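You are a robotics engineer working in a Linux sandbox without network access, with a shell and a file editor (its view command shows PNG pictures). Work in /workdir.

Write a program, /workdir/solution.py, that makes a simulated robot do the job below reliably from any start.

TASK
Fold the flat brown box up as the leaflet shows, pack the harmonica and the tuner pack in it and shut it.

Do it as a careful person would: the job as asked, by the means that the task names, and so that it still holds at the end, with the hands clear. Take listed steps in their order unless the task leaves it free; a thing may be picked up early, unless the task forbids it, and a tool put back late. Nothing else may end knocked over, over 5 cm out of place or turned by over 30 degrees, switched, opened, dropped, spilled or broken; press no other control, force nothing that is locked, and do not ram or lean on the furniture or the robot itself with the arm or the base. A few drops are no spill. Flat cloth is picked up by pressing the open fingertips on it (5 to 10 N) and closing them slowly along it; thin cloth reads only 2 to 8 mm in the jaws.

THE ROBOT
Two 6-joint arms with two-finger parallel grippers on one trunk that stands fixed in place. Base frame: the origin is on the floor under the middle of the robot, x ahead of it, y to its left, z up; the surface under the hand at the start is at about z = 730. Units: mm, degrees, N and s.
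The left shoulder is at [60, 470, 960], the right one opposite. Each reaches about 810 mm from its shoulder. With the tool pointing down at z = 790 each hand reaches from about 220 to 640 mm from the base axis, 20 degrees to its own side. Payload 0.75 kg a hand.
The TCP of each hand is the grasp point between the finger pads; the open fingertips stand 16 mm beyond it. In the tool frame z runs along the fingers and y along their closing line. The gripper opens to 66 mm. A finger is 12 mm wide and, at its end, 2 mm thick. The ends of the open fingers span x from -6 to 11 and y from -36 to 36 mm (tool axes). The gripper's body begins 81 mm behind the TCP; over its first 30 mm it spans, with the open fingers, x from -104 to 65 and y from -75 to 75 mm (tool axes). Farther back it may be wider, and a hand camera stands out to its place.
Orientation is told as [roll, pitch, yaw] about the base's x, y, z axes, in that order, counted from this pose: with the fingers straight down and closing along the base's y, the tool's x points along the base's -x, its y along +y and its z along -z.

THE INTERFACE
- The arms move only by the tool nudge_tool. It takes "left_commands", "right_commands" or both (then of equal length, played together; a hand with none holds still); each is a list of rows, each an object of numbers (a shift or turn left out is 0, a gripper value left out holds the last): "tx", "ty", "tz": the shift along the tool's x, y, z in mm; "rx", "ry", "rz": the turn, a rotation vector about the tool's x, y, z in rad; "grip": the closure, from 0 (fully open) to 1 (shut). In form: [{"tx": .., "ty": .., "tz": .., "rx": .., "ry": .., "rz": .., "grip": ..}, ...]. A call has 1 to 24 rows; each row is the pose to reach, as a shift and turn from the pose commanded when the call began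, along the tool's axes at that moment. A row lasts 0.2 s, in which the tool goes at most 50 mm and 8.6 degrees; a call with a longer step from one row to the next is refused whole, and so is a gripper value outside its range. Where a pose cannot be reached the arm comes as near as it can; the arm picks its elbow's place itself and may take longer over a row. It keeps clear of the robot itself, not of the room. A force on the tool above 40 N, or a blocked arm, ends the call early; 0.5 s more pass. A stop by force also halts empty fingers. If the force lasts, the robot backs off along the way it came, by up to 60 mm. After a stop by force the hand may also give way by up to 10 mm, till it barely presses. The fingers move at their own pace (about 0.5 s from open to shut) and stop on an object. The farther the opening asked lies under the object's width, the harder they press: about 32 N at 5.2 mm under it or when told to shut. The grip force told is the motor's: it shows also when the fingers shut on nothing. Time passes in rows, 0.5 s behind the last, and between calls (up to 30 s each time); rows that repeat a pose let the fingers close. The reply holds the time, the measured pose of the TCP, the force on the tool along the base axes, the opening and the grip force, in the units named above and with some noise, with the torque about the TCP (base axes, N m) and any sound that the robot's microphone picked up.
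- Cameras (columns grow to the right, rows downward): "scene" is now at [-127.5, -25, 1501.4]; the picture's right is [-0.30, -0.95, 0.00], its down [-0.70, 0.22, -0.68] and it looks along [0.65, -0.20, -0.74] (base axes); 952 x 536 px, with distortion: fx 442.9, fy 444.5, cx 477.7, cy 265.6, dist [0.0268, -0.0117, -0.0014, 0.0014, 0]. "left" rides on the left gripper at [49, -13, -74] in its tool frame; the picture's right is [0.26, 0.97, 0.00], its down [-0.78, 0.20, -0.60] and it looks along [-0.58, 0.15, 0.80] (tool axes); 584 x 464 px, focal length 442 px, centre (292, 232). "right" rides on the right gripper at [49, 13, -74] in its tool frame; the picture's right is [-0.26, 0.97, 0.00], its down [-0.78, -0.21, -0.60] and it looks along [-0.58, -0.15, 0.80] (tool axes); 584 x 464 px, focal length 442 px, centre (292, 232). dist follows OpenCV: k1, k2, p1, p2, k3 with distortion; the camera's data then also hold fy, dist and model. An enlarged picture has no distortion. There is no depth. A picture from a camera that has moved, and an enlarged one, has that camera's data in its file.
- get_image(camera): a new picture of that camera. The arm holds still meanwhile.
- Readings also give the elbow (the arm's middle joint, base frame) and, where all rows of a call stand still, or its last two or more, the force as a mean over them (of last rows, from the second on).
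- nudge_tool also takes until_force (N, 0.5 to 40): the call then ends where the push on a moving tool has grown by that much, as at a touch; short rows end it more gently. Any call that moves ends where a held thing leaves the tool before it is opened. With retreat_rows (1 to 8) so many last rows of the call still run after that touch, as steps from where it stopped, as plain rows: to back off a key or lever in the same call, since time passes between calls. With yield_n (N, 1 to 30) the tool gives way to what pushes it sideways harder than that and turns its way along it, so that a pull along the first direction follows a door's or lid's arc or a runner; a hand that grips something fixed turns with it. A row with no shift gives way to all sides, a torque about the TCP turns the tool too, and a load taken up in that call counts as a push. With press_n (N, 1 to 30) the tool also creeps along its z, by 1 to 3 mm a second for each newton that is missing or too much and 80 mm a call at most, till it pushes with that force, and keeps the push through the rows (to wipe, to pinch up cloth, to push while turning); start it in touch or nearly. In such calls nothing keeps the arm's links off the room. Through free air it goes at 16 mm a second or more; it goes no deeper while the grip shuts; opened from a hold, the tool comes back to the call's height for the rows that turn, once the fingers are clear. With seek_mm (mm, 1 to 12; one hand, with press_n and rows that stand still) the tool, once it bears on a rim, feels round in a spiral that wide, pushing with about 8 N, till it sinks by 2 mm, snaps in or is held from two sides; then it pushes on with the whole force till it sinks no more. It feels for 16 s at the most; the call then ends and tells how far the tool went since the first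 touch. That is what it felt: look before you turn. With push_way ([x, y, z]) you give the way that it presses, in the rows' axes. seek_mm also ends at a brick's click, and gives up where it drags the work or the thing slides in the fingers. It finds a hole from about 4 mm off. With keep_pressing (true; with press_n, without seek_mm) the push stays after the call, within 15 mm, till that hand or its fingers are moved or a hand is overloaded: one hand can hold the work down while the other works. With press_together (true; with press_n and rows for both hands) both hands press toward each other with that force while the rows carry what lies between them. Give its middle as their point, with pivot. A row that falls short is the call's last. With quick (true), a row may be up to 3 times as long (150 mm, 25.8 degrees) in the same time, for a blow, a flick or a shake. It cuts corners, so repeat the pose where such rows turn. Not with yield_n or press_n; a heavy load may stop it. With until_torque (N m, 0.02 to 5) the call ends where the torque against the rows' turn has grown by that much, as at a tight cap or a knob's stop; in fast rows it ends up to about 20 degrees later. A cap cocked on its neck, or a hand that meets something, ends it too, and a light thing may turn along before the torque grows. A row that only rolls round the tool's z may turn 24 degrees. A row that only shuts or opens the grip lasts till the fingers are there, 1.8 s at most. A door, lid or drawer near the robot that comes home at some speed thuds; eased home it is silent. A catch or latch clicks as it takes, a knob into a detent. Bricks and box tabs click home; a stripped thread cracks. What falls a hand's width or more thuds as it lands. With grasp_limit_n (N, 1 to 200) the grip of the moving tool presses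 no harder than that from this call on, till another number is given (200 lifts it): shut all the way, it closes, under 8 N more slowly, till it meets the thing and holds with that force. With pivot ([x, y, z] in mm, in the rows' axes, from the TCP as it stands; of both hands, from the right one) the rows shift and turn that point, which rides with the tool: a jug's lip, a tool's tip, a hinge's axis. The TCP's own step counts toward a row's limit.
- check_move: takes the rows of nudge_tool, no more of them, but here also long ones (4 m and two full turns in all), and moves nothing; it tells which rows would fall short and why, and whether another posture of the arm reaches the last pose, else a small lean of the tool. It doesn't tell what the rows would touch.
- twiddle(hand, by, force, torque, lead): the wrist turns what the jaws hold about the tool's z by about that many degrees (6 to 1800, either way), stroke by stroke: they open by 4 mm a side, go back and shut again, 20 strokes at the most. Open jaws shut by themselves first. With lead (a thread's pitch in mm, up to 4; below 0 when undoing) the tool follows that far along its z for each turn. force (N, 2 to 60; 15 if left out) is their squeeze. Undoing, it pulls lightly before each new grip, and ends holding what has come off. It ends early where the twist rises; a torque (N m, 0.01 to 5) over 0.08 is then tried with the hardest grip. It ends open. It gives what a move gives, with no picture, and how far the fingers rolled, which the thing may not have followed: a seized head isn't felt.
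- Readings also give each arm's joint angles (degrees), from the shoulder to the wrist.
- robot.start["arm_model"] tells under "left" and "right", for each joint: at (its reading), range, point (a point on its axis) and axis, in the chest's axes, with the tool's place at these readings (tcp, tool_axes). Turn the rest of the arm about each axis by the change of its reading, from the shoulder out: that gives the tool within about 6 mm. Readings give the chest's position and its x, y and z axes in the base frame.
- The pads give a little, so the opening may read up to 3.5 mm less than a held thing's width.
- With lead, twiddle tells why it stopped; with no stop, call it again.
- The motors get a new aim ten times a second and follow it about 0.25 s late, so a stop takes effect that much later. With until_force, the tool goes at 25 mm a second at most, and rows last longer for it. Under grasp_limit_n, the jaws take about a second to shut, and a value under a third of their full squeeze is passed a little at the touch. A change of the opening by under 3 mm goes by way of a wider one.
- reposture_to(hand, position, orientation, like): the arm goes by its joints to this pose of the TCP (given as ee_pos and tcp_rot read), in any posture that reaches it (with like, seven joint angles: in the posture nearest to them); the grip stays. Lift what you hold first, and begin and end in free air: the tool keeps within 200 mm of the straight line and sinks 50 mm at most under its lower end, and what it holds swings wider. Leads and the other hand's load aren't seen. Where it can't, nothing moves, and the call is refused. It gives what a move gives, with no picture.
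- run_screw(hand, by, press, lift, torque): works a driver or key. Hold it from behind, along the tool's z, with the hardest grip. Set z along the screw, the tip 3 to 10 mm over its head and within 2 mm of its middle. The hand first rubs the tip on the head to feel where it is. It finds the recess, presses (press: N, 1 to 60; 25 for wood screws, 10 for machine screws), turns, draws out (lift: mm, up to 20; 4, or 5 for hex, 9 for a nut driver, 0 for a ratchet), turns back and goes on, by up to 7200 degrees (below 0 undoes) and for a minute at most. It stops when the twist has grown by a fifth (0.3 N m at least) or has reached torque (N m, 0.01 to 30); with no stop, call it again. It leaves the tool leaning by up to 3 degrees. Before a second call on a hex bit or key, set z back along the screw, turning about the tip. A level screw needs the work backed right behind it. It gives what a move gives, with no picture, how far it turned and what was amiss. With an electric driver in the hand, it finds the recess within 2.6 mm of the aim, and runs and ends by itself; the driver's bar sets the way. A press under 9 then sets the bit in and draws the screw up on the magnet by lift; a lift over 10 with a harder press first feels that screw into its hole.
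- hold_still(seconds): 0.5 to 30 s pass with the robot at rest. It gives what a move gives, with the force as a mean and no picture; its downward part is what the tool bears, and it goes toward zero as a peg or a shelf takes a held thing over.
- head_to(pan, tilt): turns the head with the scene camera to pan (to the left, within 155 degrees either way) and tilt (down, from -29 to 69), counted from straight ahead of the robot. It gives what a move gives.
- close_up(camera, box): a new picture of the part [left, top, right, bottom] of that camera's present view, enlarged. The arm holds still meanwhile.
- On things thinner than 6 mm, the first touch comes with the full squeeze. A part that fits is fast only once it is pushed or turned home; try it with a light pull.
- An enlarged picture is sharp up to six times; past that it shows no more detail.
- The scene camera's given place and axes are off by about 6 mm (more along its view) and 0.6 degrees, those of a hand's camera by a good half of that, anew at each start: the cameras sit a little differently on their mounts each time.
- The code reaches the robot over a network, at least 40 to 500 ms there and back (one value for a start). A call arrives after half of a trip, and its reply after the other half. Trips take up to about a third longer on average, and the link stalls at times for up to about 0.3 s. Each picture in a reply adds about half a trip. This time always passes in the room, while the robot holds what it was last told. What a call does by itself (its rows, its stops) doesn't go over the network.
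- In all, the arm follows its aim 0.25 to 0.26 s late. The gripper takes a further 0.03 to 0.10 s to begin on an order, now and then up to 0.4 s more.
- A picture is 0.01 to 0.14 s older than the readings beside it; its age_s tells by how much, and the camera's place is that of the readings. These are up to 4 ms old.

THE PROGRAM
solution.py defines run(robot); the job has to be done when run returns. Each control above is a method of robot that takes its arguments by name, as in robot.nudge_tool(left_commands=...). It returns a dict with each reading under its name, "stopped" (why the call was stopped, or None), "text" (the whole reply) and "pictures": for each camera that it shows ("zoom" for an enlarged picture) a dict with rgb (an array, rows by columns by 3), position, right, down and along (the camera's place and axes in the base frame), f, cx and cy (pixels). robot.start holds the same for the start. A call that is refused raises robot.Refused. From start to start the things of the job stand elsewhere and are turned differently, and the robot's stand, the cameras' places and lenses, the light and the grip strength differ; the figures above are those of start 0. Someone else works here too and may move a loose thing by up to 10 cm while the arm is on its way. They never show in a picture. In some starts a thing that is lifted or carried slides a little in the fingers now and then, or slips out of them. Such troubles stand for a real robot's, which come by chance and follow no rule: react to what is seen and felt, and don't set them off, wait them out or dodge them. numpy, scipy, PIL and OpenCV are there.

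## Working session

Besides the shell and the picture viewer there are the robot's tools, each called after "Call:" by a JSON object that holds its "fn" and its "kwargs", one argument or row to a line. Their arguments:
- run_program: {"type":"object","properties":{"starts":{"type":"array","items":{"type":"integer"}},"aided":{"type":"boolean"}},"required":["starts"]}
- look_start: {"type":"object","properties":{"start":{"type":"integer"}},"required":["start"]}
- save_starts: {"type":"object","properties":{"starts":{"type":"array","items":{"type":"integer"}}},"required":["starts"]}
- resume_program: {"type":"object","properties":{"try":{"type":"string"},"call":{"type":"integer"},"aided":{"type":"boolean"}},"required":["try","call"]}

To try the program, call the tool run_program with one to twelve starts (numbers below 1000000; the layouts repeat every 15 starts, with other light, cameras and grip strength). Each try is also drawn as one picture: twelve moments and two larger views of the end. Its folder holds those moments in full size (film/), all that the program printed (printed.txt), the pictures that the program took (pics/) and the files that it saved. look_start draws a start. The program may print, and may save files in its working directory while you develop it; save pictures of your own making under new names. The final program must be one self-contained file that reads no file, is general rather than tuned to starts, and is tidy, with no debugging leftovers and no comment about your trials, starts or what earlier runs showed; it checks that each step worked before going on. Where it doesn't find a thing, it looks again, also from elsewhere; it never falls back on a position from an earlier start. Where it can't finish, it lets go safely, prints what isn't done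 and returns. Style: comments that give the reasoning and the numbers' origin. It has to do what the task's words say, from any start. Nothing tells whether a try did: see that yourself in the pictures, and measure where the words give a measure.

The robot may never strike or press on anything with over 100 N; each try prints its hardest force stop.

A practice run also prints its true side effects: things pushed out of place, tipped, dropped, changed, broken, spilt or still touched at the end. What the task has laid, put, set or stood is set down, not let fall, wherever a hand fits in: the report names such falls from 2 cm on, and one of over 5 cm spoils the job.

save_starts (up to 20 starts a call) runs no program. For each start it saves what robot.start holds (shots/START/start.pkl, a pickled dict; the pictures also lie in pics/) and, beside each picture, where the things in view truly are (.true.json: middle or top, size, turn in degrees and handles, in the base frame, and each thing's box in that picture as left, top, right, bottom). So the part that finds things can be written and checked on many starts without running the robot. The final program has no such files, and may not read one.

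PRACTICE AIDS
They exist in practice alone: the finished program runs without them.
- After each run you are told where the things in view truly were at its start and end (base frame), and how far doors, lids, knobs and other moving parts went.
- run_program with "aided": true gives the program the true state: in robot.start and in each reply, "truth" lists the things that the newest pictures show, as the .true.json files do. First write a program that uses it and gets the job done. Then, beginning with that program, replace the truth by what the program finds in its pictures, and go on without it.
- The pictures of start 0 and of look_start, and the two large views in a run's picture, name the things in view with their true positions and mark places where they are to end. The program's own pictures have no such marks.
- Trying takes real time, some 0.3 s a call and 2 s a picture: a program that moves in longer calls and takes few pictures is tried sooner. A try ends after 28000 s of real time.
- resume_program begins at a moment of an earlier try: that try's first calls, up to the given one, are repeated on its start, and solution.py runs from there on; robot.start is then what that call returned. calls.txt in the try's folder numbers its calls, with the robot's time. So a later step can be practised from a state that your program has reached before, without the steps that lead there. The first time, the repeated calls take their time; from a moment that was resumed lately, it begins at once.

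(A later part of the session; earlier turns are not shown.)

```bash
cd /workdir && cat src/e_job.py
```

```text
# ---------------------------------------------------------------------------- the job

CLEAR = 80.0        # fingertip height that passes over the 53 mm walls and the ears
ITEMS = {"harmonica": (102, 27, 20), "tuner pack": (70, 48, 22)}


def comfortable(hand, way):
    """Whether an arm reaches a waypoint clear of its stops and of its wrist's dead point."""
    p = way.p - way.R @ TIP
    if np.linalg.norm(p - HAND * way.R[:, 2] - shoulder(hand)) > REACH:
        return False
    q = inverse(hand, p, way.R)
    return 19 < q[4] < 120 and abs(q[5]) < 168


def first_in_reach(hand, choices, ways):
    """The first of the choices for which the hand is comfortable at all of ways(choice)."""
    for choice in choices:
        if all(comfortable(hand, w) for w in ways(choice)):
            return choice
    raise Trouble("a place is out of the %s hand's reach" % hand)


class Job:
    def __init__(self, robot):
        self.rig = Rig(robot)

    # ---- finding the blank

    def gaze(self, hand, spot, R):
        """A waypoint from which a hand's camera looks at a spot of the blank, from as near to
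        that as the arm reaches."""
        sight = R @ [-0.58, 0.15 * HANDS[hand], 0.80]
        tip = np.array([*spot, 0]) + sight * 125 / sight[2] - 25 * R[:, 0]
        ways = [self.box.way(tip, R, OPEN) for _ in range(12)]
        for i, way in enumerate(ways):
            way.p[0] = np.clip(way.p[0], 300, 470)
            way.p[:2] += unit(shoulder(hand) - way.p)[:2] * 15 * i
        return first_in_reach(hand, ways, lambda way: [way])

    def survey(self):
        """Find the blank, then look at it with both hands in their working postures and so
        measure how far the arms and cameras are from where they are read."""
        self.eyes = eyes = Eyes(self.rig)
        self.box = box = Box(420, 30, 0)
        view = eyes.around(box, 110)
        eyes.search(view, box, PANELS, 144, 15)
        print("blank", eyes.fit(view, box, PANELS), box.p, box.yaw)
        views = []
        for left, right in ((((70, 130), spatula("left", 35)), ((70, -270), spatula("right", 40))),
                            (((-80, 130), leaning("left", 25, -X)), ((-70, -160), leaning("right", 8))),
                            (((60, 110), spatula("left", 0)), ((80, -150), spatula("right", 10))),
                            (((-70, 110), leaning("left", 12)), ((-80, -270), leaning("right", 25, X)))):
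            self.rig.move(settle=True, left=[self.gaze("left", *left)], right=[self.gaze("right", *right)])
            views += [eyes.hand(hand) for hand in HANDS]
        views.append(eyes.around(box))
        print("agree", eyes.calibrate(box, views))
        return views

    # ---- small moves

    def above(self, hand, way, height=CLEAR):
        """Waypoints that rise, cross over and end above a waypoint."""
        p, R = self.rig.arms[hand].tip()
        z = BOARD_TOP + height
        rise = [Way([p[0], p[1], z], R)] if p[2] < z - 1 else []
        return rise + [Way([way.p[0], way.p[1], max(z, way.p[2])], way.R, way.gap)]

    def approach(self, height=CLEAR, **ways):
        """Bring hands over the top to waypoints in free air and take out their sag there."""
        self.rig.move(settle=True, **{hand: self.above(hand, w, height) + [w] for hand, w in ways.items()})

    def let_up(self, hand, height=8.0):
        p, R = self.rig.arms[hand].tip()
        return [Way(p + Z, R), Way(p + height * Z, R)]

    def pressing(self, hand, spot, force, leans, gap=0, closing=None):
        """A hovering waypoint, and those from there to the shut fingertips pressing on a spot."""
        def ways(R):
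            p = np.array([*spot, CARD + lowest(R, gap)])
            return [self.box.way(p + 22 * Z, R, gap), self.box.way(p + 2 * Z, R, pace=SLOW),
                    self.box.way(p, R, force=-force * Z)]
        choices = [turn(Y, -out) @ leaning(hand, lean, closing) for out in (0, -8, 6, 12, 18, 24, 30) for lean in leans]
        return ways(first_in_reach(hand, choices, ways))

    def placed(self, name, angles, tilt):
        Rp, pp = self.box.fold(name, angles)
        return (tilt[0] @ Rp, tilt[0] @ pp + tilt[1]) if tilt else (Rp, pp)

    def against(self, name, spot, R, gap, which, angles, push=0.0, along=0.0, off=0.0, tilt=None, **how):
        """A waypoint with a finger on a panel's outer face, the creases being at the given
        angles. It pushes into the face and along it to the crease, or stands off it."""
        Rp, pp = self.placed(name, angles, tilt)
        p = touching(name, (Rp, pp), spot, R, gap, which) - off * Rp[:, 2]
        way = self.box.way(p, R, gap, Rp @ (push * Z - along * PANELS[name][1]), **how)
        way.angles, way.tilt = angles, tilt
        return way

    def astride(self, name, spot, R, which, angles, wall, clear=0.0, **how):
        """As against, with the other finger that far behind the outer face of a wall, so
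        that the wall takes none of the push."""
        (Rp, pp), (_, outward, _, outline) = self.box.fold(wall, angles), PANELS[wall]
        shut = touching(name, self.box.fold(name, angles), spot, R, 0, which)
        points, apart = (shut + finger(-which, 0) @ R.T - pp) @ Rp, -which * R[:, 1] @ Rp
        gap = OPEN
        for _ in range(2):
            height = (points + gap * apart) @ outward
            low = height < max(max(np.array(outline) @ outward[:2]), height.min() + 1)
            gap = min(OPEN, (points[low, 2].max() + clear) / -apart[2])
        return self.against(name, spot, R, gap, which, angles, **how)

    def hook(self, s, R, depth, angles, push=0.0, along=0.0, off=0.0, tilt=None, **how):
        """As against, for the outer finger of the open left hand at the free edge of a side."""
        Rp, pp = self.placed(("side", s), angles, tilt)
        p = hooking(("side", s), (Rp, pp), depth, R, OPEN, s) + [s * off, 60, 0]
        way = self.box.way(p, R, OPEN, Rp @ (push * Z - along * s * X), **how)
        way.angles, way.tilt = angles, tilt
        return way

    def wait(self, seconds):
        self.rig.call("hold_still", seconds=seconds)

    def hold_floor(self, hand, spot, leans, gap=0, closing=None):
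        hover, *press = self.pressing(hand, spot, 24 if gap else 20, leans, gap, closing)
        self.rig.move(**{hand: self.let_up(hand) + self.above(hand, hover) + [hover] + press})

    # ---- the sides

    def slide(self, distance):
        """Push the flat blank along its x by the edges of its two ends."""
        s, box, ways, starts = np.sign(distance), self.box, {}, {}
        for hand, x, y in (("left", 82.6, 163), ("right", 72.7, -305)):
            R = reaching(hand, box.p[0] - s * x, 30)
            start = np.array([-s * (x + 11), y, lowest(R, 0)])
            end = start + X * (distance + s * 9)
            starts[hand] = box.way(start + 15 * Z, R, 0)
            ways[hand] = [box.way(start, R, force=-6 * Z, pace=SLOW, rest=1),
                          box.way(end, R, force=s * 3 * X - 6 * Z, pace=7, rest=1),
                          box.way(end - 4 * s * X, R), box.way(end - 4 * s * X + 25 * Z, R)]
        self.approach(**starts)
        self.rig.move(**ways)
        box.put(*(box.p + box.R @ X * distance)[:2], box.yaw)

    def hook_axes(self, s, rolls):
        """Tool axes for a hook: rolled so that the outer finger's pad is a ramp, and leaning
        no more than the reach asks for."""
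        choices = [turn(Y, s * roll) @ leaning("left", lean) for roll in rolls for lean in (22, 15, 8, 29, 36, 42)]
        return first_in_reach("left", choices, lambda R: [self.hook(s, R, 5, {("side", s): a}, off=7) for a in (0, 90, 130)])

    def start_crease(self, s):
        """Side s overhangs the board. The other one lies on it, where no finger gets under
        it: press it flat and tip the rest of the blank up, which leaves it raised."""
        other, R = ("side", -s), self.hook_axes(s, (14, 11, 8))

        def tipped(angle, **how):
            T = turn(Y, -s * angle)
            return self.hook(s, R, 5, {other: angle}, tilt=(T, (np.eye(3) - T) @ [-s * 86.5, 0, CARD / 2]), **how)

        hover, *press = self.pressing("right", (-s * 126, -45), 20, (20, 28, 36))
        start = tipped(0, off=7)
        start.p += 20 * Z
        self.approach(left=start, right=hover)
        self.rig.move(left=[tipped(0, off=7, pace=SLOW, rest=1)], right=press)
        see(self, "beside")
        self.rig.move(left=[tipped(0, along=7, pace=4, rest=1)]
                      + [tipped(a, along=7, push=1.5, pace=20) for a in (4, 12, 22, 32, 42)])
        see(self, "tipped")
        self.rig.move(left=[tipped(a, along=4, pace=30) for a in (32, 22, 12, 5)] + [tipped(0, along=3, pace=SLOW)])
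        self.box.angles[other] = 20
        return R

    def fold_side(self, s, R, depth):
        """Swing a side over and press it down to 148 degrees, so that it springs back upright."""
        side, rest = ("side", s), self.box.angles["side", s]

        def at(angle, **how):
            below = np.interp(angle, (40, 80), (depth, 12)) if angle < 90 else 12 * np.sin(np.radians(angle))
            return self.hook(s, R, below, {side: angle}, **how)

        along = 5 if rest else 11
        self.rig.move(left=[at(rest, along=along, pace=4, rest=1)] + [
            at(a, along=np.interp(a, (30, 80), (along, 0)), push=min(4.5, (a - rest) / (15 if rest else 3)), pace=SLOW)
            for a in np.arange(132, rest + 3, -10)[::-1]] + [at(148, push=14, pace=4)])
        see(self, "side pressed")
        self.wait(7)
        see(self, "side held")
        self.box.angles.update({side: 89, ("front ear", s): -23, ("back ear", s): -23})
        self.rig.move(left=[at(a) for a in (135, 118, 100, 86)] + [at(86, off=7)])

    def fold_sides(self, s):
        R = self.start_crease(s)
        self.hold_floor("right", (0, -25), (42, 36, 30))
        see(self, "held")
        save(self, "creased")
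        true_locate(self)
        self.fold_side(s, R, 5)
        R = self.hook_axes(-s, (8, 4, 0))
        self.approach(left=self.hook(-s, R, 11, {}, off=8))
        see(self, "beside 2")
        self.fold_side(-s, R, 11)

    # ---- the ears

    def fold_ear(self, hand, name, deepest=160):
        """Sweep an ear in with one finger's pad, then take it on the other's and pinch it
        towards its side, so far that it springs back square. The first push is low down,
        or it would fold the side rather than the ear."""
        s, end = name[1], HANDS[hand]
        side, outer = ("side", s), s * end

        def swept(R, angle, **how):
            return self.against(name, (s * 103, end * 120), R, 36, outer, {name: angle, side: 89}, **how)

        def pinched(R, angle, clear=0.0, **how):
            return self.astride(name, (s * 112, end * 120), R, -outer, {name: angle, side: 94}, side, clear, **how)

        R = first_in_reach(hand, [turn(Y, -out) @ leaning(hand, lean) for out in (0, 8, 16) for lean in (30, 22, 38, 14)],
                           lambda R: [swept(R, -30, off=10), swept(R, 100), pinched(R, 45, off=12), pinched(R, deepest)])
        self.approach(**{hand: swept(R, -32, off=7)})
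        self.box.angles[name] = 50
        start = pinched(R, 42, 20, off=12)
        back = swept(R, 45, off=5)
        self.rig.move(**{hand: [swept(R, a, push=np.interp(a, (-25, 20), (0, 1.5)), pace=14) for a in np.linspace(-25, 100, 8)]
                         + [swept(R, 72), back, Way(back.p + self.box.R @ [0, end * 32, 0], R=back.R),
                            Way(start.p + self.box.R @ [0, end * 20, 0], start.R, OPEN), start]})
        see(self, "ear swept")
        self.rig.move(**{hand: [pinched(R, a, np.interp(a, (95, 135), (16, 0)), push=0.7, pace=12)
                                for a in np.linspace(50, deepest, 8)]})
        self.wait(1)
        see(self, "ear held")
        self.box.angles[name] = 88
        self.rig.move(**{hand: [pinched(R, a, pace=16) for a in (140, 120, 100)] + [pinched(R, 86, 6), pinched(R, 85, 10, off=6)]})

    # ---- the front wall

    def get_under(self, hand, edge, to_x=None):
        """The other hand tips the box up by its near side, and may carry it to another x,
        while this one puts its lower finger under the panel that ends at y = edge."""
        box, side, end = self.box, ("side", -1), HANDS[hand]
        holder = "left" if hand == "right" else "right"
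        Rp, pp = box.fold(side)
        grip, T = pp + Rp @ [-116, 0, CARD / 2], turn(X, end * 7)
        pivot = Y * (-200 if end > 0 else 83)
        raised = pivot + T @ (grip - pivot) + 6 * Z
        R = first_in_reach(holder, [turn(Y, box.angles[side] - 90) @ leaning(holder, lean, -X) for lean in (18, 10, 2, 26)],
                           lambda R: [box.way(grip, R), box.way(raised, T @ R)])
        take, lift = box.way(grip, R, 40), box.way(raised, T @ R, pace=SLOW)
        if to_x:
            box.put(to_x, box.p[1], 0)
        spade = first_in_reach(hand, [spatula(hand, 42, yaw) for yaw in (0, 10, 20)],
                               lambda R: [box.way([-20, end * 30, 55], R)])

        def lower_tip(inward, z, **how):
            return box.way([-20, edge - end * inward, z] - end * spade @ Y * OPEN / 2, spade, OPEN, **how)

        self.rig.move(**{holder: self.let_up(holder)})
        self.approach(**{holder: take, hand: lower_tip(-18, 24)})
        self.rig.move(**{holder: [Way(take.p, take.R, 0, rest=2), lift, box.way(raised, T @ R, pace=SLOW)]})
        see(self, "lifted", (0, -60, 0), 330)
        self.rig.move(**{hand: [lower_tip(8, 22, pace=12), lower_tip(24, 13, pace=12)]})
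        self.rig.move(**{holder: [box.way(grip + 3 * Z, R, pace=SLOW), box.way(grip + 3 * Z, R, 40, rest=1)]})
        return spade

    def get_under_front(self):
        spade = self.get_under("left", 195)
        self.hold_floor("right", (40, -15), (42, 36, 30))
        see(self, "under")
        true_locate(self)
        save(self, "under")
        return spade

    def on_inner(self, R, gap, which, front, top, inner, **how):
        spot = (-20, 175) if which > 0 else (-42, 182)
        return self.against("inner", spot, R, gap, which, {"front": front, "top": top, "inner": inner}, **how)

    def raise_front(self, spade):
        """Lift the front wall with the lower finger and start the crease along its top."""
        self.rig.move(left=[self.on_inner(spade, OPEN, 1, a, 4, 3, push=2.5, pace=16) for a in (20, 34, 48, 62, 76, 90)]
                      + [self.on_inner(spade, OPEN, 1, 90, a, 10, push=5.5, pace=SLOW) for a in (15, 30)])
        see(self, "front up", half=130)
        self.rig.move(left=[self.on_inner(spade, OPEN, 1, a, 15, 2) for a in (85, 65, 48)]
                      + [self.on_inner(spade, OPEN, 1, 48, 15, 2, off=8)])
        self.box.angles.update(front=45, top=9)

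    def roll_front(self):
        """The upper finger rolls the inner wall over and down; the lower one backs the front
        wall, which would otherwise give way outward. Closing then drives the tabs home."""
        box = self.box
        out = first_in_reach("left", range(0, 26, 5), lambda out: [box.way([-42, 70, 14], turn(Y, -out) @ spatula("left", -6))])

        def axes(lean):
            return turn(Y, -out) @ spatula("left", lean)

        def straddle(total):
            top, R = min(97, 0.84 * total), axes(np.interp(total, (95, 155), (25, -6)))
            return self.astride("inner", (-42, 183), R, -1, {"front": 90, "top": top, "inner": total - top},
                                "front", pace=6, push=4)

        R = axes(25)
        start = self.on_inner(R, 58, -1, 42, 8, 0, off=16)
        p, spade = self.rig.arms["left"].tip()
        self.rig.move(left=[Way(p + box.R @ [0, 50, 25], spade), Way(start.p + box.R @ [0, 8, 30], R, 58), start])
        see(self, "behind", half=130)
        self.rig.move(left=[self.on_inner(R, 58, -1, a, 10, 2, push=2, pace=14) for a in (45, 60, 75, 89)]
                      + [self.on_inner(R, 58, -1, 90, 0.8 * a, 0.2 * a, push=3.5, pace=SLOW) for a in (30, 45, 60, 75)])
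        self.rig.move(left=[straddle(a) for a in (90, 105, 120, 133, 146, 158)])
        def rock(lean, gap=None, y=78.2, rest=1):
            return box.way([-42, y, 14], axes(lean), gap, rest=rest)

        self.rig.move(left=[rock(-6, 0, 72), rock(0, y=75), rock(5), rock(0, rest=0), rock(-6)])
        see(self, "rock 1", half=130)
        self.rig.move(left=[rock(-6, 14), rock(5), rock(5, 0, rest=2), rock(0, rest=0), rock(-7)])
        see(self, "rock 2", half=130)
        box.angles.update({"front": 90, "top": 90, "inner": 90, **{(n, s): 90 for n in ("side", "front ear") for s in (1, -1)}})
        self.rig.move(left=[rock(-7, 30), rock(0)])
        see(self, "let go", half=130)
        save(self, "front")

    # ---- the back wall and the lid

    def hold_front(self, force):
        """The left hand, astride the finished front wall, grips it and presses it down."""
        R = self.rig.arms["left"].tip()[1]
        grip = Way(self.box.way([-42, 78.2, 16], R).p, R, 0, rest=2)
        self.rig.move(left=[Way(grip.p, R, 30), grip, Way(grip.p, R, force=-force * Z)])

    def on_flap(self, R, back, lid, flap=2, **how):
        return self.against("flap", (-20, -308), R, OPEN, -1, {"back": back, "lid": lid, "flap": flap}, **how)

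    def get_under_back(self, x):
        p, R = self.rig.arms["left"].tip()
        self.rig.move(left=[Way(p, R), Way(p, R, 30, rest=1)])
        spade = self.get_under("right", -332, x)
        self.hold_floor("left", (0, 14), (20, 16, 24), OPEN, -X)
        see(self, "under flap", (0, -120, 0), 300)
        true_locate(self)
        save(self, "under_back")
        return spade

    def raise_back(self, spade):
        """Stand the back wall up, and start the lid's crease while the floor is held down."""
        self.rig.move(right=[self.on_flap(spade, a, 7, push=1, pace=30) for a in np.linspace(8, 90, 8)]
                      + [self.on_flap(spade, 90, a, push=2, pace=20) for a in (18, 30)])
        see(self, "lid creased", (0, -80, 100), 250)
        self.rig.move(right=[self.on_flap(spade, 90, 14, push=1, pace=20)])
        self.wait(3)
        see(self, "back up", (0, -80, 100), 250)
        self.rig.move(right=[self.on_flap(spade, a, 8) for a in (88, 74, 60, 46, 36, 28)])
        self.box.angles.update(back=38, lid=6)
        self.rig.move(right=[self.draw_out("right", 50)])
        true_angles(self, "back", "lid")
        see(self, "back rests", (0, -80, 100), 250)
        save(self, "back")

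    def draw_out(self, hand, distance):
        """A waypoint that draws the fingers back along themselves."""
        p, R = self.rig.arms[hand].tip()
        return Way(p - distance * R[:, 2], R)

    def come_in(self, hand, way, distance):
        """Waypoints that rise along the fingers, cross over and come in along the fingers."""
        return [self.draw_out(hand, distance), Way(way.p - distance * way.R[:, 2], way.R, way.gap), way]

    def gripping(self, name, spot, axes, angles, gap=None, lead=0.0, **how):
        """A waypoint with a panel between the fingertips. The tool axes are those on the flat
        blank; they turn on by lead about the crease, which takes up the play of the pads."""
        Rp, pp = self.box.fold(name, angles)
        R = Rp @ turn(np.cross(PANELS[name][1], Z), lead) @ axes
        way = self.box.way(pp + Rp @ [*spot, CARD / 2], R, gap, **how)
        way.angles = angles
        return way

    def roll_wing(self, s):
        """The lid gives way to the least push, so the fingers have to start the crease
        between them: grip the wing and roll it over. A slight pull keeps the lid straight."""
        true_angles(self, "back", "lid")
        wing = ("wing", s)

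        def rolled(angle, gap=None, **how):
            return self.gripping(wing, (s * 112, -252), aim([-s * 0.15, 1, 0], Z), {wing: angle}, gap, **how)

        pull = self.box.fold("lid")[0] @ (-2 * Y)
        self.rig.move(settle=True, right=self.come_in("right", rolled(0, OPEN), 95))
        self.rig.move(right=[rolled(0, 0, rest=2)] + [rolled(a, lead=8, force=pull) for a in np.linspace(7, 112, 8)])
        see(self, "wing rolled", (0, -150, 80), 220)
        self.box.angles[wing] = 59
        self.rig.move(right=[rolled(a) for a in (95, 75, 60)] + [rolled(60, 40, rest=1)])

    def press_wing(self, s):
        """Push a wing upright by its edge, lay the lid back on the board and press the wing
        flat on it. It then rests just past square, and so will pass inside the side wall."""
        true_angles(self, "back", "lid")
        wing, rest, bend = ("wing", s), self.box.angles["back"], self.box.angles["lid"]

        def at(R, angle, back, **how):
            angles = {wing: angle, "back": back, "lid": bend * back / max(rest, 1)}
            return self.against(wing, (s * 113, -225), R, OPEN, -s, angles, **how)

        R = first_in_reach("right", [turn(Y, -s * roll) @ leaning("right", lean) for lean in (14, 22, 30) for roll in (6, 0)],
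                           lambda R: [at(R, 55, rest, off=14), at(R, 95, rest), at(R, 100, 0), at(R, 170, 0)])
        start = at(R, 55, rest, off=14)
        self.approach(start.p[2] - BOARD_TOP + 60, right=start)
        see(self, "beside wing", (0, -150, 80), 220)
        self.rig.move(right=[at(R, a, rest, push=p, pace=SLOW) for a, p in ((60, 0), (78, 1.5), (95, 3))]
                      + [at(R, 100, b, push=3.5, pace=16) for b in np.linspace(rest, 0, 5)[1:]])
        see(self, "lid down", (0, -150, 80), 220)
        self.rig.move(right=[at(R, a, 0, push=p, pace=7) for a, p in ((118, 5), (136, 6), (154, 8), (170, 12))])
        self.wait(2)
        see(self, "wing flat", (0, -150, 80), 220)
        self.box.angles.update({wing: 95, "back": 2, "lid": 0})
        self.rig.move(right=[at(R, a, 0) for a in (150, 130, 110)] + [at(R, 95, 2), at(R, 90, 4, off=8)])
        self.rig.move(right=[self.draw_out("right", 60)])
        see(self, "wing", (0, -150, 80), 220)

    def fold_flap(self):
        """Grip the flap from above and roll it over, laying the lid back to stay in reach."""
        true_angles(self, "back", "lid")
        rest = self.box.angles["back"]

        def rolled(angle, gap=None, **how):
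            angles = {"flap": angle, "back": np.interp(angle, (40, 100), (rest, 25))}
            return self.gripping("flap", (-25, -312), aim(Y, Z), angles, gap, **how)

        start = rolled(0, OPEN)
        self.rig.move(settle=True, right=[self.draw_out("right", 95), Way(start.p - 45 * start.R[:, 2], start.R, OPEN), start])
        see(self, "at flap", (0, -150, 130), 250)
        self.rig.move(right=[rolled(0, 0, rest=2)] + [rolled(a, lead=6) for a in np.linspace(7, 98, 8)])
        see(self, "flap rolled", (0, -150, 130), 250)
        self.box.angles["flap"] = 52
        self.rig.move(right=[rolled(a) for a in (84, 68, 52)] + [rolled(52, 40, rest=1)])
        self.rig.move(right=[self.draw_out("right", 40)])

    # ---- packing

    def pack(self, hand, name, spot):
        """Take an item across its width and set it down lengthwise in the box. The hand
        leans along the item, and alike at both places, so that the item lands flat."""
        box, (length, width, height) = self.box, ITEMS[name]
        p, yaw = find_item(self, name)

        def ways(choice):
            lean, about, skew = choice
            R = leaning(hand, lean)
            low = lowest(R, 0) + 5
            return [Way([*p, BOARD_TOP + low], turn(Z, yaw + about) @ R), box.way([*spot, CARD + low], turn(Z, skew) @ R)]

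        abouts = sorted((90, -90), key=lambda about: -HANDS[hand] * turn(Z, yaw + about)[:2, 1] @ (shoulder(hand)[:2] - p))
        take, put = ways(first_in_reach(hand, [(lean, about, 0) for lean in (6, 12, 18, 24, 30, 0) for about in abouts], ways))
        self.rig.move(**{hand: self.let_up(hand)})
        self.approach(**{hand: Way(take.p + 35 * Z, take.R, OPEN)})
        see(self, "over " + name, take.p - box.p)
        self.rig.move(**{hand: [Way(take.p, take.R, pace=15), Way(take.p, take.R, 0, rest=2)]})
        see(self, "holds " + name, take.p - box.p)
        self.rig.move(carrying=True, settle=True, **{hand: [Way(take.p + 20 * Z, take.R, pace=SLOW), Way(take.p + CLEAR * Z, take.R),
                                                            Way(put.p + CLEAR * Z, put.R), Way(put.p + 14 * Z, put.R, pace=20)]})
        see(self, "carries " + name)
        self.rig.move(**{hand: [Way(put.p, put.R, force=-3 * Z, pace=5, rest=1), Way(put.p, put.R, width + 9, rest=2),
                                Way(put.p + 25 * Z, put.R, pace=SLOW), Way(put.p + CLEAR * Z, put.R)]})
        see(self, "packed " + name)

    # ---- shutting

    def pusher(self, y, z, lean, **how):
        """A waypoint for the rear side of the shut left fingertips, before the front wall."""
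        out = first_in_reach("left", range(0, 26, 5), lambda out: [self.box.way([-10, 62, 64], turn(Y, -out) @ leaning("left", 24))])
        R = turn(Y, -out) @ leaning("left", lean)
        return self.box.way([-10, y, z] + 5.1 * R[:, 0], R, 0, **how)

    def stand_lid(self):
        """The bent flap is a ramp under which the lower finger gets to the lid. It swings the lid
        far enough over to leave it standing. The left hand stops the box from sliding."""
        box = self.box

        def at(back, lid, **how):
            R = spatula("right", np.interp(back + lid, (20, 90, 140), (52, 36, 50)))
            return self.against("lid", (-20, -268), R, OPEN, -1, {"back": back, "lid": lid}, **how)

        def low(y, z=0.0, **how):
            R = spatula("right", 52)
            return box.way([-20, y, z + 1.5] + R @ Y * OPEN / 2, R, OPEN, **how)

        self.approach(left=self.pusher(94, 25, 52), right=low(-335, 14))
        self.rig.move(left=[self.pusher(84, 25, 52, pace=5)], right=[low(-312, force=-3 * Z, pace=SLOW)])
        see(self, "at lid", (0, -120, 60), 260)
        self.rig.move(right=[low(-272, force=-3 * Z, pace=6)])
        see(self, "under lid", (0, -120, 60), 260)
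        self.rig.move(right=[at(a, 3, push=0.7, pace=25) for a in np.linspace(12, 90, 7)]
                      + [at(90, a, push=1, pace=20) for a in (16, 28, 40, 52)])
        see(self, "lid over", (0, -60, 100), 260)
        box.angles.update(back=90, lid=52)
        save(self, "over")

    def shut_lid(self):
        """The right hand's upper finger swings the lid over while the lower one backs the box.
        The left hand pushes the flap in over the front wall."""
        box, pusher = self.box, self.pusher

        def on_lid(back, lid, r=48, **how):
            R = spatula("right", np.interp(lid, (52, 64, 90), (32, 38, 32)))
            return self.astride("lid", (0, -134.7 - r), R, 1, {"back": back, "lid": lid}, "back", **how)

        self.rig.move(right=[self.against("lid", (0, -205), spatula("right", 44), OPEN, -1, {"lid": 52}, pace=14),
                             self.against("lid", (0, -255), spatula("right", 32), OPEN, 1, {"lid": 52}, pace=14)])
        see(self, "upper on", (0, -30, 80), 260)
        self.rig.move(right=[self.against("lid", (0, -176), spatula("right", 32), OPEN, 1, {"lid": 52}, pace=14)])
        see(self, "slid", (0, -30, 80), 260)
        self.rig.move(right=[on_lid(90, a, push=2.5, along=-1, pace=5) for a in (58, 64)])
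        see(self, "lid 64", (0, -30, 80), 260)
        save(self, "half")
        box.angles.update(back=90, lid=64)
        self.rig.move(settle=True, left=[pusher(125, 40, 40), pusher(120, 82, 22)])
        see(self, "before flap", (0, 0, 60), 200)
        self.rig.move(left=[pusher(97, 84, 22, pace=SLOW), pusher(88, 72, 22, pace=5, force=-3 * Y),
                            pusher(78, 67, 26, pace=5, force=-4 * Y), pusher(65.5, 68, 36, pace=5, force=-5 * Y)])
        see(self, "flap in", (0, 0, 60), 200)
        self.rig.move(right=[on_lid(90, a, push=p, along=-1, pace=2) for a, p in ((72, 10), (80, 14))])
        see(self, "lid 80", (0, 0, 60), 200)
        self.rig.move(left=[pusher(85, 72, 30), pusher(85, 95, 24), pusher(50, 95, 24)])
        see(self, "left off", (0, 0, 60), 200)
        self.rig.move(left=[pusher(50, 60, 24, pace=7, force=-4 * Z, rest=1)], right=[on_lid(90, 84, push=3)])
        see(self, "lid 90", (0, 0, 60), 200)
        self.rig.move(right=[on_lid(90, 84, off=6, clear=6)], left=self.let_up("left", 60))
        self.rig.move(right=[self.draw_out("right", 60)])
        see(self, "let go", (0, 0, 60), 200)
```

```bash
cd /workdir && cat dev/devkit.py dev/head.py dev/main.py dev/drymain.py dev/dry.py dev/env.py dev/val.py dev/mont.py; ls runs | tail -20
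```

```text
import pickle
np.set_printoptions(precision=1,suppress=True,linewidth=170)
NAMES={'left side':('side',1),'right side':('side',-1),'left front ear':('front ear',1),'right front ear':('front ear',-1),'left back ear':('back ear',1),'right back ear':('back ear',-1),'left lid wing':('wing',1),'right lid wing':('wing',-1),'front wall':'front','wall top':'top','inner wall':'inner','back wall':'back','lid':'lid','lid flap':'flap','':'floor'}
def short(k): return k if isinstance(k,str) else k[0].replace('front ','f').replace('back ','b')+'+-'[k[1]<0]
class Dev: shown={}; keys=set(); n=0; tr={}; sc=None; dry=False
_call=Rig.call
def call(self,name,**k):
    r=_call(self,name,**k); Dev.n+=1
    for t in r.get('truth',[]):
        n=t['name'].replace('flat brown box','').strip(); Dev.tr[NAMES.get(n,n)]=(Dev.n,t)
    if r.get('stopped'): print('STOP',Dev.n,r['stopped'])
    for l in r.get('text','').split('\n'):
        if 'heard' in l.lower() or 'click' in l or 'short' in l: print('   #',Dev.n,l[:200])
    return r
Rig.call=call
def proj(p,P):
    d=np.asarray(P,float)-p['position']; z=d@p['along']
    return np.stack([p['cx']+p['f']*(d@p['right'])/z,p['cy']+p.get('fy',p['f'])*(d@p['down'])/z],-1)
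def zoom(job,at=(0,0,20),half=200):
    rig=job.rig; P=job.box.p+at
    if Dev.sc is None: Dev.sc={k:v for k,v in rig.call('get_image',camera='scene')['pictures']['scene'].items() if k!='rgb'}
    u,v=proj(Dev.sc,P); w=half*Dev.sc['f']/np.linalg.norm(P-Dev.sc['position'])
    return rig.call('close_up',camera='scene',box=[int(max(0,u-w)),int(max(0,v-w*.7)),int(min(952,u+w)),int(min(536,v+w*.7))])
def state(job,tag):
    rig,box=job.rig,job.box; o=[]
    for h in HANDS:
        p,R=rig.tip(h); g=rig.arms[h].tip()[0]
        o.append('%s%s e%s F%s g%.0f'%(h[0].upper(),np.round(box.R.T@(p-box.p)).astype(int),np.round(p-g).astype(int),np.round(rig.reading[h+'_ft_force']).astype(int),rig.gap(h)))
    print('%d %.0fs %s:'%(Dev.n,rig.reading['t'],tag),' '.join(o).replace('  ',' ').replace('[ ','['))
def see(job,tag,at=(0,0,20),half=200):
    if Dev.dry: return
    zoom(job,at,half); state(job,tag); o=[]
    for n,(k,t) in Dev.tr.items():
        old='' if k==Dev.n else '?'
        if 'now' in t and abs(t['now'])>1.5 and abs(t['now']-Dev.shown.get(n,0))>=1.5:
            Dev.shown[n]=t['now']
            if 1: o.append('%s %.0f%s'%(short(n),t['now'],old))
        elif n=='floor': o.insert(0,'BOX %s yaw %.0f tilt %s%s'%(np.round(np.array(t['centre'])-job.box.p).astype(int),t['yaw']%360-180-job.box.yaw,t['tilt'],old))
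    print('      ',', '.join(o))
def true_locate(job):
    if Dev.dry: return
    zoom(job); k,t=Dev.tr['floor']; c=np.array(t['centre'][:2]); yaw=t['yaw']%360-180
    # panel middles refine the yaw, which is told in whole degrees
    num=den=0
    for n,(kk,u) in Dev.tr.items():
        if kk==Dev.n and n in('lid','flap','inner','front','back'):
            d=np.array(u['centre'][:2])-c
            if abs(d[1])>60: num+=-d[0]*d[1]; den+=d[1]**2
    if den>2e4: yaw=np.clip(np.degrees(num/den),yaw-.5,yaw+.5)
    job.box.put(c[0],c[1],yaw)
def save(job,tag):
    if Dev.dry: return
    d=dict(arms={h:a.__dict__ for h,a in job.rig.arms.items()},box=job.box.__dict__,job={k:v for k,v in job.__dict__.items() if k not in('rig','box','eyes')},n=Dev.n,sc=Dev.sc,tr=Dev.tr)
    if hasattr(job,'eyes'): d['eyes']={k:v for k,v in job.eyes.__dict__.items() if k!='rig'}
    pickle.dump(d,open('state_%s.pkl'%tag,'wb')); print('== saved',tag,'call',Dev.n,'t',job.rig.reading['t'])
def load(job,path):
    d=pickle.load(open(path,'rb')); job.box=Box(0,0,0); job.box.__dict__.update(d['box']); job.__dict__.update(d['job'])
    for h,a in d['arms'].items(): job.rig.arms[h].__dict__.update(a)
    if 'eyes' in d: job.eyes.__dict__.update(d['eyes'])
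    Dev.n,Dev.sc,Dev.tr=d['n'],d['sc'],d['tr']
def true_angles(job,*names):
    if Dev.dry: return
    zoom(job,(0,-90,40),330)
    for n in names:
        k,t=Dev.tr[n]
        if k==Dev.n: job.box.angles[n]=t['now']
        else: print('   (no fresh truth for',n,')')
def find_item(job,name):
    if Dev.dry: t=Dev.T[name]; Dev.items.pop(name[:5])
    else:
        job.rig.call('get_image',camera='scene'); k,t=Dev.tr[name]
    return np.array(t['centre'][:2],float),t['yaw']
def stage(t):
    if Dev.dry: Dev.stage(t)
def begin(robot):
    job=Job(robot); Dev.job=job
    T={t['name']:t for t in robot.start['truth']}; t=T['flat brown box']
    job.box=Box(t['centre'][0],t['centre'][1],t['yaw']%360-180)
    if not Dev.dry:
        job.rig.arms['left'].offset=np.array([0.42,0.76,-0.84,-1.97,1.68,-1.65]); job.rig.arms['right'].offset=np.array([0.68,0.03,-0.19,-1.1,-0.07,1.31])
    job.rig.call('head_to',pan=0,tilt=52)
    return job
def part1(job):
    box=job.box; x0=box.p[0]; s=job.s=-1 if x0>414 else 1
    stage('slide'); job.slide(35 if s>0 else min(-35,430-x0)); true_locate(job); save(job,'slid')
    stage('sides'); job.fold_sides(s); see(job,'sides'); save(job,'sides')
def part2(job):
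    true_locate(job)
    for s in(-job.s,job.s): stage('fear%d'%s); job.fold_ear('left',('front ear',s)); see(job,'ear')
    save(job,'fears')
def part3(job):
    stage('under'); true_locate(job); R=job.get_under_front(); stage('front'); job.raise_front(R); job.roll_front()
def resume(robot,path):
    job=Job(robot); Dev.job=job; load(job,'/workdir/runs/'+path+'.pkl'); return job
def part4(job):
    stage('bear'); true_locate(job); job.hold_front(20); job.rig.move(right=job.let_up('right'))
    for s in(1,-1): stage('bear%d'%s); job.fold_ear('right',('back ear',s)); see(job,'ear')
    save(job,'bears')
def part5(job):
    stage('bunder'); true_locate(job); R=job.get_under_back(385); stage('back'); job.raise_back(R)
def part6(job):
    for s in(1,-1): stage('wing%d'%s); true_locate(job); job.roll_wing(s)
    stage('flap'); job.fold_flap(); see(job,'flap',(0,-150,130),250); save(job,'flap')
def part7(job):
    for s in(1,-1): stage('press%d'%s); true_locate(job); job.press_wing(s)
    save(job,'pressed')
def part7b(job):
    stage('pack'); true_locate(job); job.rig.move(left=job.let_up('left')+[job.box.way([0,190,110],leaning('left',10),OPEN)] if 0 else job.let_up('left',85))
    job.pack('left','harmonica',(34,0)); job.rig.move(left=[job.pusher(150,90,30)]); job.pack('right','tuner pack',(-24,0)); save(job,'packed')
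def part8(job):
    stage('stand'); true_locate(job); job.stand_lid()
    stage('shut'); true_locate(job); job.shut_lid()
def guarded(f):
    def g(robot):
        try: f(robot)
        except Trouble as e: print('TROUBLE',e); see(Dev.job,'trouble',(0,-60,60),250)
    return g
def run(robot):
    job=Job(robot); Dev.job=job
    pics=[]
    if not Dev.dry:
        _V=View.__init__
        def init(s,p): _V(s,p); s.raw=p
        View.__init__=init
    views=job.survey(); print('t',job.rig.reading['t']); n=len(views); eyes=job.eyes
    print(job.box.p,job.box.yaw,eyes.errors,[a.offset for a in job.rig.arms.values()],eyes.mounts)
    r=job.rig.call('hold_still',seconds=.5)
    for h,v in zip(HANDS,views[-3:]): print(h,'creep',job.rig.joints(h)-v.joints)
    def low(h,s,R):
        w=job.gaze(h,s,R); w.p[2]-=50; return w
    for l,r in ((((-90,60),leaning('left',25)),((-90,-270),leaning('right',40,X))),(((90,40),leaning('left',20)),((90,-270),spatula('right',50))),(((90,140),spatula('left',42)),((90,-130),spatula('right',30))),
                (((90,140),spatula('left',10)),((-90,-130),leaning('right',25))),(((-90,120),leaning('left',20,-X)),((90,-130),leaning('right',15)))):
        job.rig.move(settle=True,left=[low('left',*l)],right=[low('right',*r)]); views+=[eyes.hand(h) for h in HANDS]
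    pickle.dump((n,eyes.mounts,[(v.camera,getattr(v,'joints',None),v.raw) for v in views],(job.box.p,job.box.yaw)),open('views.pkl','wb'))
def run(robot):
    job=begin(robot); stage('survey')
    for l,r in POSES: job.rig.move(left=[job.gaze('left',*l)],right=[job.gaze('right',*r)])
POSES=((((70, 130), spatula("left", 35)), ((70, -270), spatula("right", 40))),
                            (((-80, 130), leaning("left", 25, -X)), ((-70, -160), leaning("right", 8))),
                            (((60, 110), spatula("left", 0)), ((80, -150), spatula("right", 10))),
                            (((-70, 110), leaning("left", 12)), ((-80, -270), leaning("right", 25, X))))
"""offline dry run: reach and collisions.  usage: dry.py layouts [verbose]"""
import sys,pickle,glob,json,os
from scipy.spatial import cKDTree
src=''.join(open(f).read() for f in sorted(glob.glob('/workdir/src/[a-y]_*.py')))+open('/workdir/dev/devkit.py').read()+open('/workdir/dev/head.py').read()+open('/workdir/dev/drymain.py').read()
exec(src)
Dev.dry=True
def cuboid(x,y,z,st=5):
    g=np.meshgrid(*[np.linspace(a,b,int(abs(b-a)/st)+2) for a,b in(x,y,z)],indexing='ij')
    m=np.zeros(g[0].shape,bool); m[[0,-1]]=m[:,[0,-1]]=m[:,:,[0,-1]]=True
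    return np.stack([a[m] for a in g],1)
def parts(h,gap):
    s=HANDS[h]; f=np.concatenate([finger(w,gap).reshape(2,5,-1,3)[:,:,::3].reshape(-1,3) for w in(1,-1)])
    root=np.concatenate([cuboid((-24,26),(w*(gap/2+6),w*(gap/2+27)),(-72,-33)) for w in(1,-1)])-TIP
    return dict(finger=f,root=root,rail=cuboid((-20,20),(-76,76),(-100,-72))-TIP,cam=cuboid((40,65),(-s*26,0),(-94,-71))-TIP,
                d405=np.concatenate([cuboid((-110,-62),(-22,22),(-137,-93)),cuboid((-62,-20),(-15,15),(-130,-105))])-TIP,body=cuboid((-30,30),(-35,35),(-215,-100),8)-TIP)
def seg(P,a,b):
    t=np.clip((P-a)@(b-a)/((b-a)@(b-a)+1e-9),0,1); return np.linalg.norm(P-a-t[:,None]*(b-a),axis=1)
def prism(P,poly,z0=0,z1=3):
    a=np.array(poly,float); lo,hi=a.min(0)-25,a.max(0)+25
    P=P[(P[:,0]>lo[0])&(P[:,0]<hi[0])&(P[:,1]>lo[1])&(P[:,1]<hi[1])&(P[:,2]>z0-25)&(P[:,2]<z1+25)]
    if not len(P): return 25
    d=np.min([seg(P[:,:2],u,v) for u,v in zip(a,np.roll(a,-1,0))],0); ins=inside(poly,P); dz=np.maximum(z0-P[:,2],P[:,2]-z1)
    out=np.where(ins,dz,np.hypot(d,np.maximum(dz,0))).min()
    deep=ins&(dz<0.5)
    if deep.any() and z1-z0<4:
        near=ins&(np.abs(P[:,2]-1.5)<12)
        return min(out,-min(d[deep].max(),max(P[near,2].max()-z0,0),max(z1-P[near,2].min(),0)))
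    return out
class Fake:
    def __init__(s,k): s.start=pickle.load(open('/workdir/shots/%d/start.pkl'%k,'rb'))
    def __getattr__(s,n):
        def f(**k):
            Dev.t+=k.get('seconds',.5); return {'text':''}
        return f
REP={}; pinch={'left':1,'right':1}
def note(k,v,lim):
    if v<lim: k=(Dev.tag,)+k; REP[k]=min(REP.get(k,1e9),v)
def check(job,poses,ang,G,moving):
    box=job.box; clouds={}
    for h,(p,R,gap) in poses.items():
        q=inverse(h,p-R@TIP,R)
        if q is None: note((h,'UNREACHABLE'),-1,0); continue
        note((h,'reach'),605.9-np.linalg.norm(p-R@TIP-HAND*R[:,2]-shoulder(h)),12)
        note((h,'q1'),70-q[1],3); note((h,'q3'),175-abs(q[3]),8); note((h,'q4hi'),126-q[4],5); note((h,'q4lo'),q[4],15); note((h,'q5'),175-abs(q[5]),8); note((h,'q2'),178-q[2],8)
        if h in Dev.q: note((h,'jump'),-np.abs(q-Dev.q[h]).max(),-25)
        Dev.q[h]=q
        c={n:p+P@R.T for n,P in parts(h,gap).items()}
        pts=forward(h,q)[2]; t=np.linspace(0,1,25)[:,None]
        c['arm']=np.concatenate([pts[2]+(pts[4]-pts[2])*t+d*26 for d in(X,-X,Y,-Y,Z,-Z)]); clouds[h]=c
        Dev.log.append((Dev.tag,h,q))
        if h not in moving and not ang: continue
        for n,P in c.items():
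            note((h,n,'plate'),np.hypot(np.maximum(P[:,0]-180,0),np.maximum(P[:,2]-833,0)).min(),8)
            B=(P-Dev.board[0])@Dev.board[1]
            note((h,n,'board'),prism(B,mirrored([(165,-430),(165,430)]),-8,0),-1.5 if n=='finger' else 4)
            note((h,n,'table'),P[:,2].min()-730,0 if n=='finger' else 4)
            for nm,(pp,RR,sz) in Dev.items.items():
                note((h,n,nm),prism((P-pp)@RR,mirrored([(sz[0]/2,-sz[1]/2),(sz[0]/2,sz[1]/2)]),-sz[2]/2,sz[2]/2),4)
            m=(B[:,1]<225)&(P[:,2]<985); note((h,n,'leaflet'),(205+(P[m,2]-730)*.68-B[m,0]).min(initial=99)*.82,6)
            L=((P-box.p)@box.R-G[1])@G[0]
            for k in PANELS:
                Rp,pp=box.fold(k,ang)
                if n=='finger' and gap<1 and (k in('front','inner','top','flap') or k[0] in('side','front ear','wing')) and pinch.get(h): continue
                note((h,n,short(k)),prism((L-pp)@Rp,PANELS[k][3]),-2 if n=='finger' else 3)
    if len(clouds)==2:
        for n,P in clouds['left'].items():
            T=cKDTree(P)
            for m,Q in clouds['right'].items():
                note(('hands',n,m),T.query(Q,distance_upper_bound=30)[0].min(),15)
I=(np.eye(3),np.zeros(3))
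def move(self,settle=False,carrying=False,**ways):
    job=Dev.job; seqs={}
    for h,ws in ways.items():
        a=self.arms[h]; rows=[]; prev=Dev.prev.get(h)
        for w in ws:
            try: r=a.plan([w])
            except Trouble: note((h,'UNREACHABLE'),-1,0); continue
            A=getattr(w,'angles',None); G=getattr(w,'tilt',None) or I
            for i,(q,g,F) in enumerate(r):
                f=(i+1)/len(r); ang={}
                if A is not None:
                    P=prev if prev is not None else {}
                    ang={k:P.get(k,job.box.angles[k])*(1-f)+v*f for k,v in A.items()}
                rows.append((a.tip(q)+(g,),ang,G,i==len(r)-1 or G is I))
            a.q,a.gap,a.force=r[-1]; prev=A
        Dev.prev[h]=prev; seqs[h]=rows
    seqs={h:r for h,r in seqs.items() if r}
    if not seqs: return
    n=max(map(len,seqs.values())); Dev.t+=n*.2+.7*(1+n//24)
    for i in range(n):
        poses={h:a.tip()+(a.gap,) for h,a in self.arms.items()}; ang={}; G=I; ok=True
        for h,r in seqs.items():
            poses[h],a,g,o=r[min(i,len(r)-1)]; ang.update(a); ok&=o
            if g is not I: G=g
        if not Dev.on: Dev.q={}
        if ok and Dev.on: check(job,poses,ang,G,seqs)
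Rig.move=move
Rig.joints=lambda s,h:s.arms[h].q
Rig.gap=lambda s,h:s.arms[h].gap
if __name__=='__main__':
  only=sys.argv[2].split(',') if len(sys.argv)>2 else None
  def stage(t): Dev.tag=t; Dev.on=only is None or any(t.startswith(o) for o in only)
  Dev.stage=staticmethod(stage)
  for k in eval('[%s]'%sys.argv[1]):
    T={}
    for f in glob.glob(f'/workdir/shots/{k}/pics/*.true.json'):
        d=json.load(open(f)); d=d if isinstance(d,list) else d.get('things',d)
        for t in d: T[t['name']]=t
    Dev.T=T; rb=Fake(k); rb.start['truth']=list(T.values())
    b=T['black work board']; Dev.board=(np.r_[b['centre'][:2],738.],turn(Z,b['yaw']+90)); Dev.leaf=b['centre'][0]+235
    Dev.items={n[:5]:(np.array(T[n]['centre']),turn(Z,T[n]['yaw']),T[n]['size']) for n in('harmonica','tuner pack')}
    Dev.t=0; Dev.log=[]; Dev.prev={}; Dev.q={}; stage('start'); REP.clear()
    try: run(rb)
    except Trouble as e: print('TROUBLE',Dev.tag,e)
    print('layout',k,'time %.0f'%Dev.t)
    tags={}
    for kk,v in REP.items(): tags.setdefault(kk[0],[]).append('%s %.0f'%('/'.join(x[0].upper() if x in HANDS else x for x in kk[1:]),v))
    for t,v in tags.items(): print('  ',t+':',', '.join(v))
    if os.environ.get('Q'):
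        for t in dict.fromkeys(l[0] for l in Dev.log):
            for h in HANDS:
                q=np.array([l[2] for l in Dev.log if l[0]==t and l[1]==h])
                if len(q) and np.ptp(q,axis=0).max()>1: print('     ',t,h,q.min(0).round(),q.max(0).round())
import sys,glob,json,pickle,time,os
exec(''.join(open(f).read() for f in sorted(glob.glob('/workdir/src/[a-y]_*.py'))))
np.set_printoptions(precision=2,suppress=True,linewidth=170)
from PIL import Image
def pic(path):
    d=json.load(open(path[:-3]+'json')); d['rgb']=np.array(Image.open(path).convert('RGB')); return d
def draw(view,uv,found=None,ok=None,fl=None,im=None,s=1):
    im=view.rgb.astype(np.uint8).copy() if im is None else im
    if s!=1 and im.shape[0]==view.rgb.shape[0]: im=cv2.resize(im,None,fx=s,fy=s,interpolation=cv2.INTER_CUBIC)
    for i,q in enumerate(uv):
        c=(255,0,0) if ok is not None and not ok[i] else (0,255,255) if fl is not None and fl[i] else (0,255,0)
        if np.abs(q).max()<5000: cv2.circle(im,tuple(int(v) for v in (q+.5)*s),2,c,-1)
    return im
exec(open('/workdir/dev/env.py').read())
class R0: pass
def mk(mounts):
    e=Eyes.__new__(Eyes); e.rig=R0(); e.rig.arms={h:R0() for h in HANDS}
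    for a in e.rig.arms.values(): a.offset=np.zeros(6)
    e.errors={c:np.zeros(6) for c in('scene',*HANDS)}; e.mounts=mounts; return e
for run in sys.argv[1:]:
    n,mounts,raw,(bp,yaw)=pickle.load(open(run+'/views.pkl','rb')); V=[]
    for c,q,p in raw: v=View(p); v.camera,v.joints=c,q; V.append(v)
    def tips(e,box): return np.array([box.R.T@(e.aimed(v).tool[0]+v.tool[1]@TIP-box.p) for v in V if v.camera!='scene'])
    e=mk(mounts); b=Box(*bp[:2],yaw); t0=time.time(); ag=e.calibrate(b,V[:n]); T1=tips(e,b); print(run,'agree %.2f t %.1f'%(ag,time.time()-t0),[int(m[5].sum()) for m in e.matches])
    e2=mk(mounts); b2=Box(*bp[:2],yaw); ag=e2.calibrate(b2,V); T2=tips(e2,b2)
    # each picture on its own, from the full model
    own=[]
    for v,on,pieces,nrm,found,seen in e2.matches:
        if on or v.camera=='scene': continue
        base=e2.aimed(v).pose; P=b2.p+pieces[0]@b2.R.T; loc=base[1].T@(v.tool[0]+v.tool[1]@TIP-base[0])
        def mi(x): v.pose=moved(base,x); return dot(v.pixels(P)-found,nrm)[seen]
        x=solve(mi,np.zeros(6),np.zeros(6),np.array([3,3,3,.6,.6,.6]),.6); mi(x); own.append(b2.R.T@(v.pose[0]+v.pose[1]@loc-b2.p))
    own=np.array(own); np.set_printoptions(precision=1)
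    for i,h in enumerate(HANDS):
        a,c=(T1-own)[n-1+i::2],(T2-own)[n-1+i::2]
        print(' ',h,'few: mean',a.mean(0),'sd',a.std(0),'max',np.abs(a).max(0),'| all: mean',c.mean(0),'sd',c.std(0))
import sys,cv2,numpy as np,glob,os
# mont.py cols width files...
cols=int(sys.argv[1]); w=int(sys.argv[2]); fs=sys.argv[3:]
ims=[]
for f in fs:
    im=cv2.imread(f); h=int(w*0.565)
    s=min(w/im.shape[1],h/im.shape[0]); im=cv2.resize(im,None,fx=s,fy=s,interpolation=cv2.INTER_AREA)
    c=np.zeros((h,w,3),np.uint8); c[:min(h,im.shape[0]),:min(w,im.shape[1])]=im[:h,:w]
    cv2.putText(c,os.path.basename(f)[:-4],(4,16),0,0.55,(0,255,255),2); ims.append(c)
while len(ims)%cols: ims.append(np.zeros_like(ims[0]))
cv2.imwrite('/workdir/pics/m.png',np.vstack([np.hstack(ims[i:i+cols]) for i in range(0,len(ims),cols)]))
020_start0
021_start0
022_start0
023_start0
024_start0
025_start0
026_start0
027_start0
028_start0
029_start0
030_start0
031_start0
032_start0
033_start0
034_start0
035_start0
036_start0
037_start0
037_start5
037_start9
```

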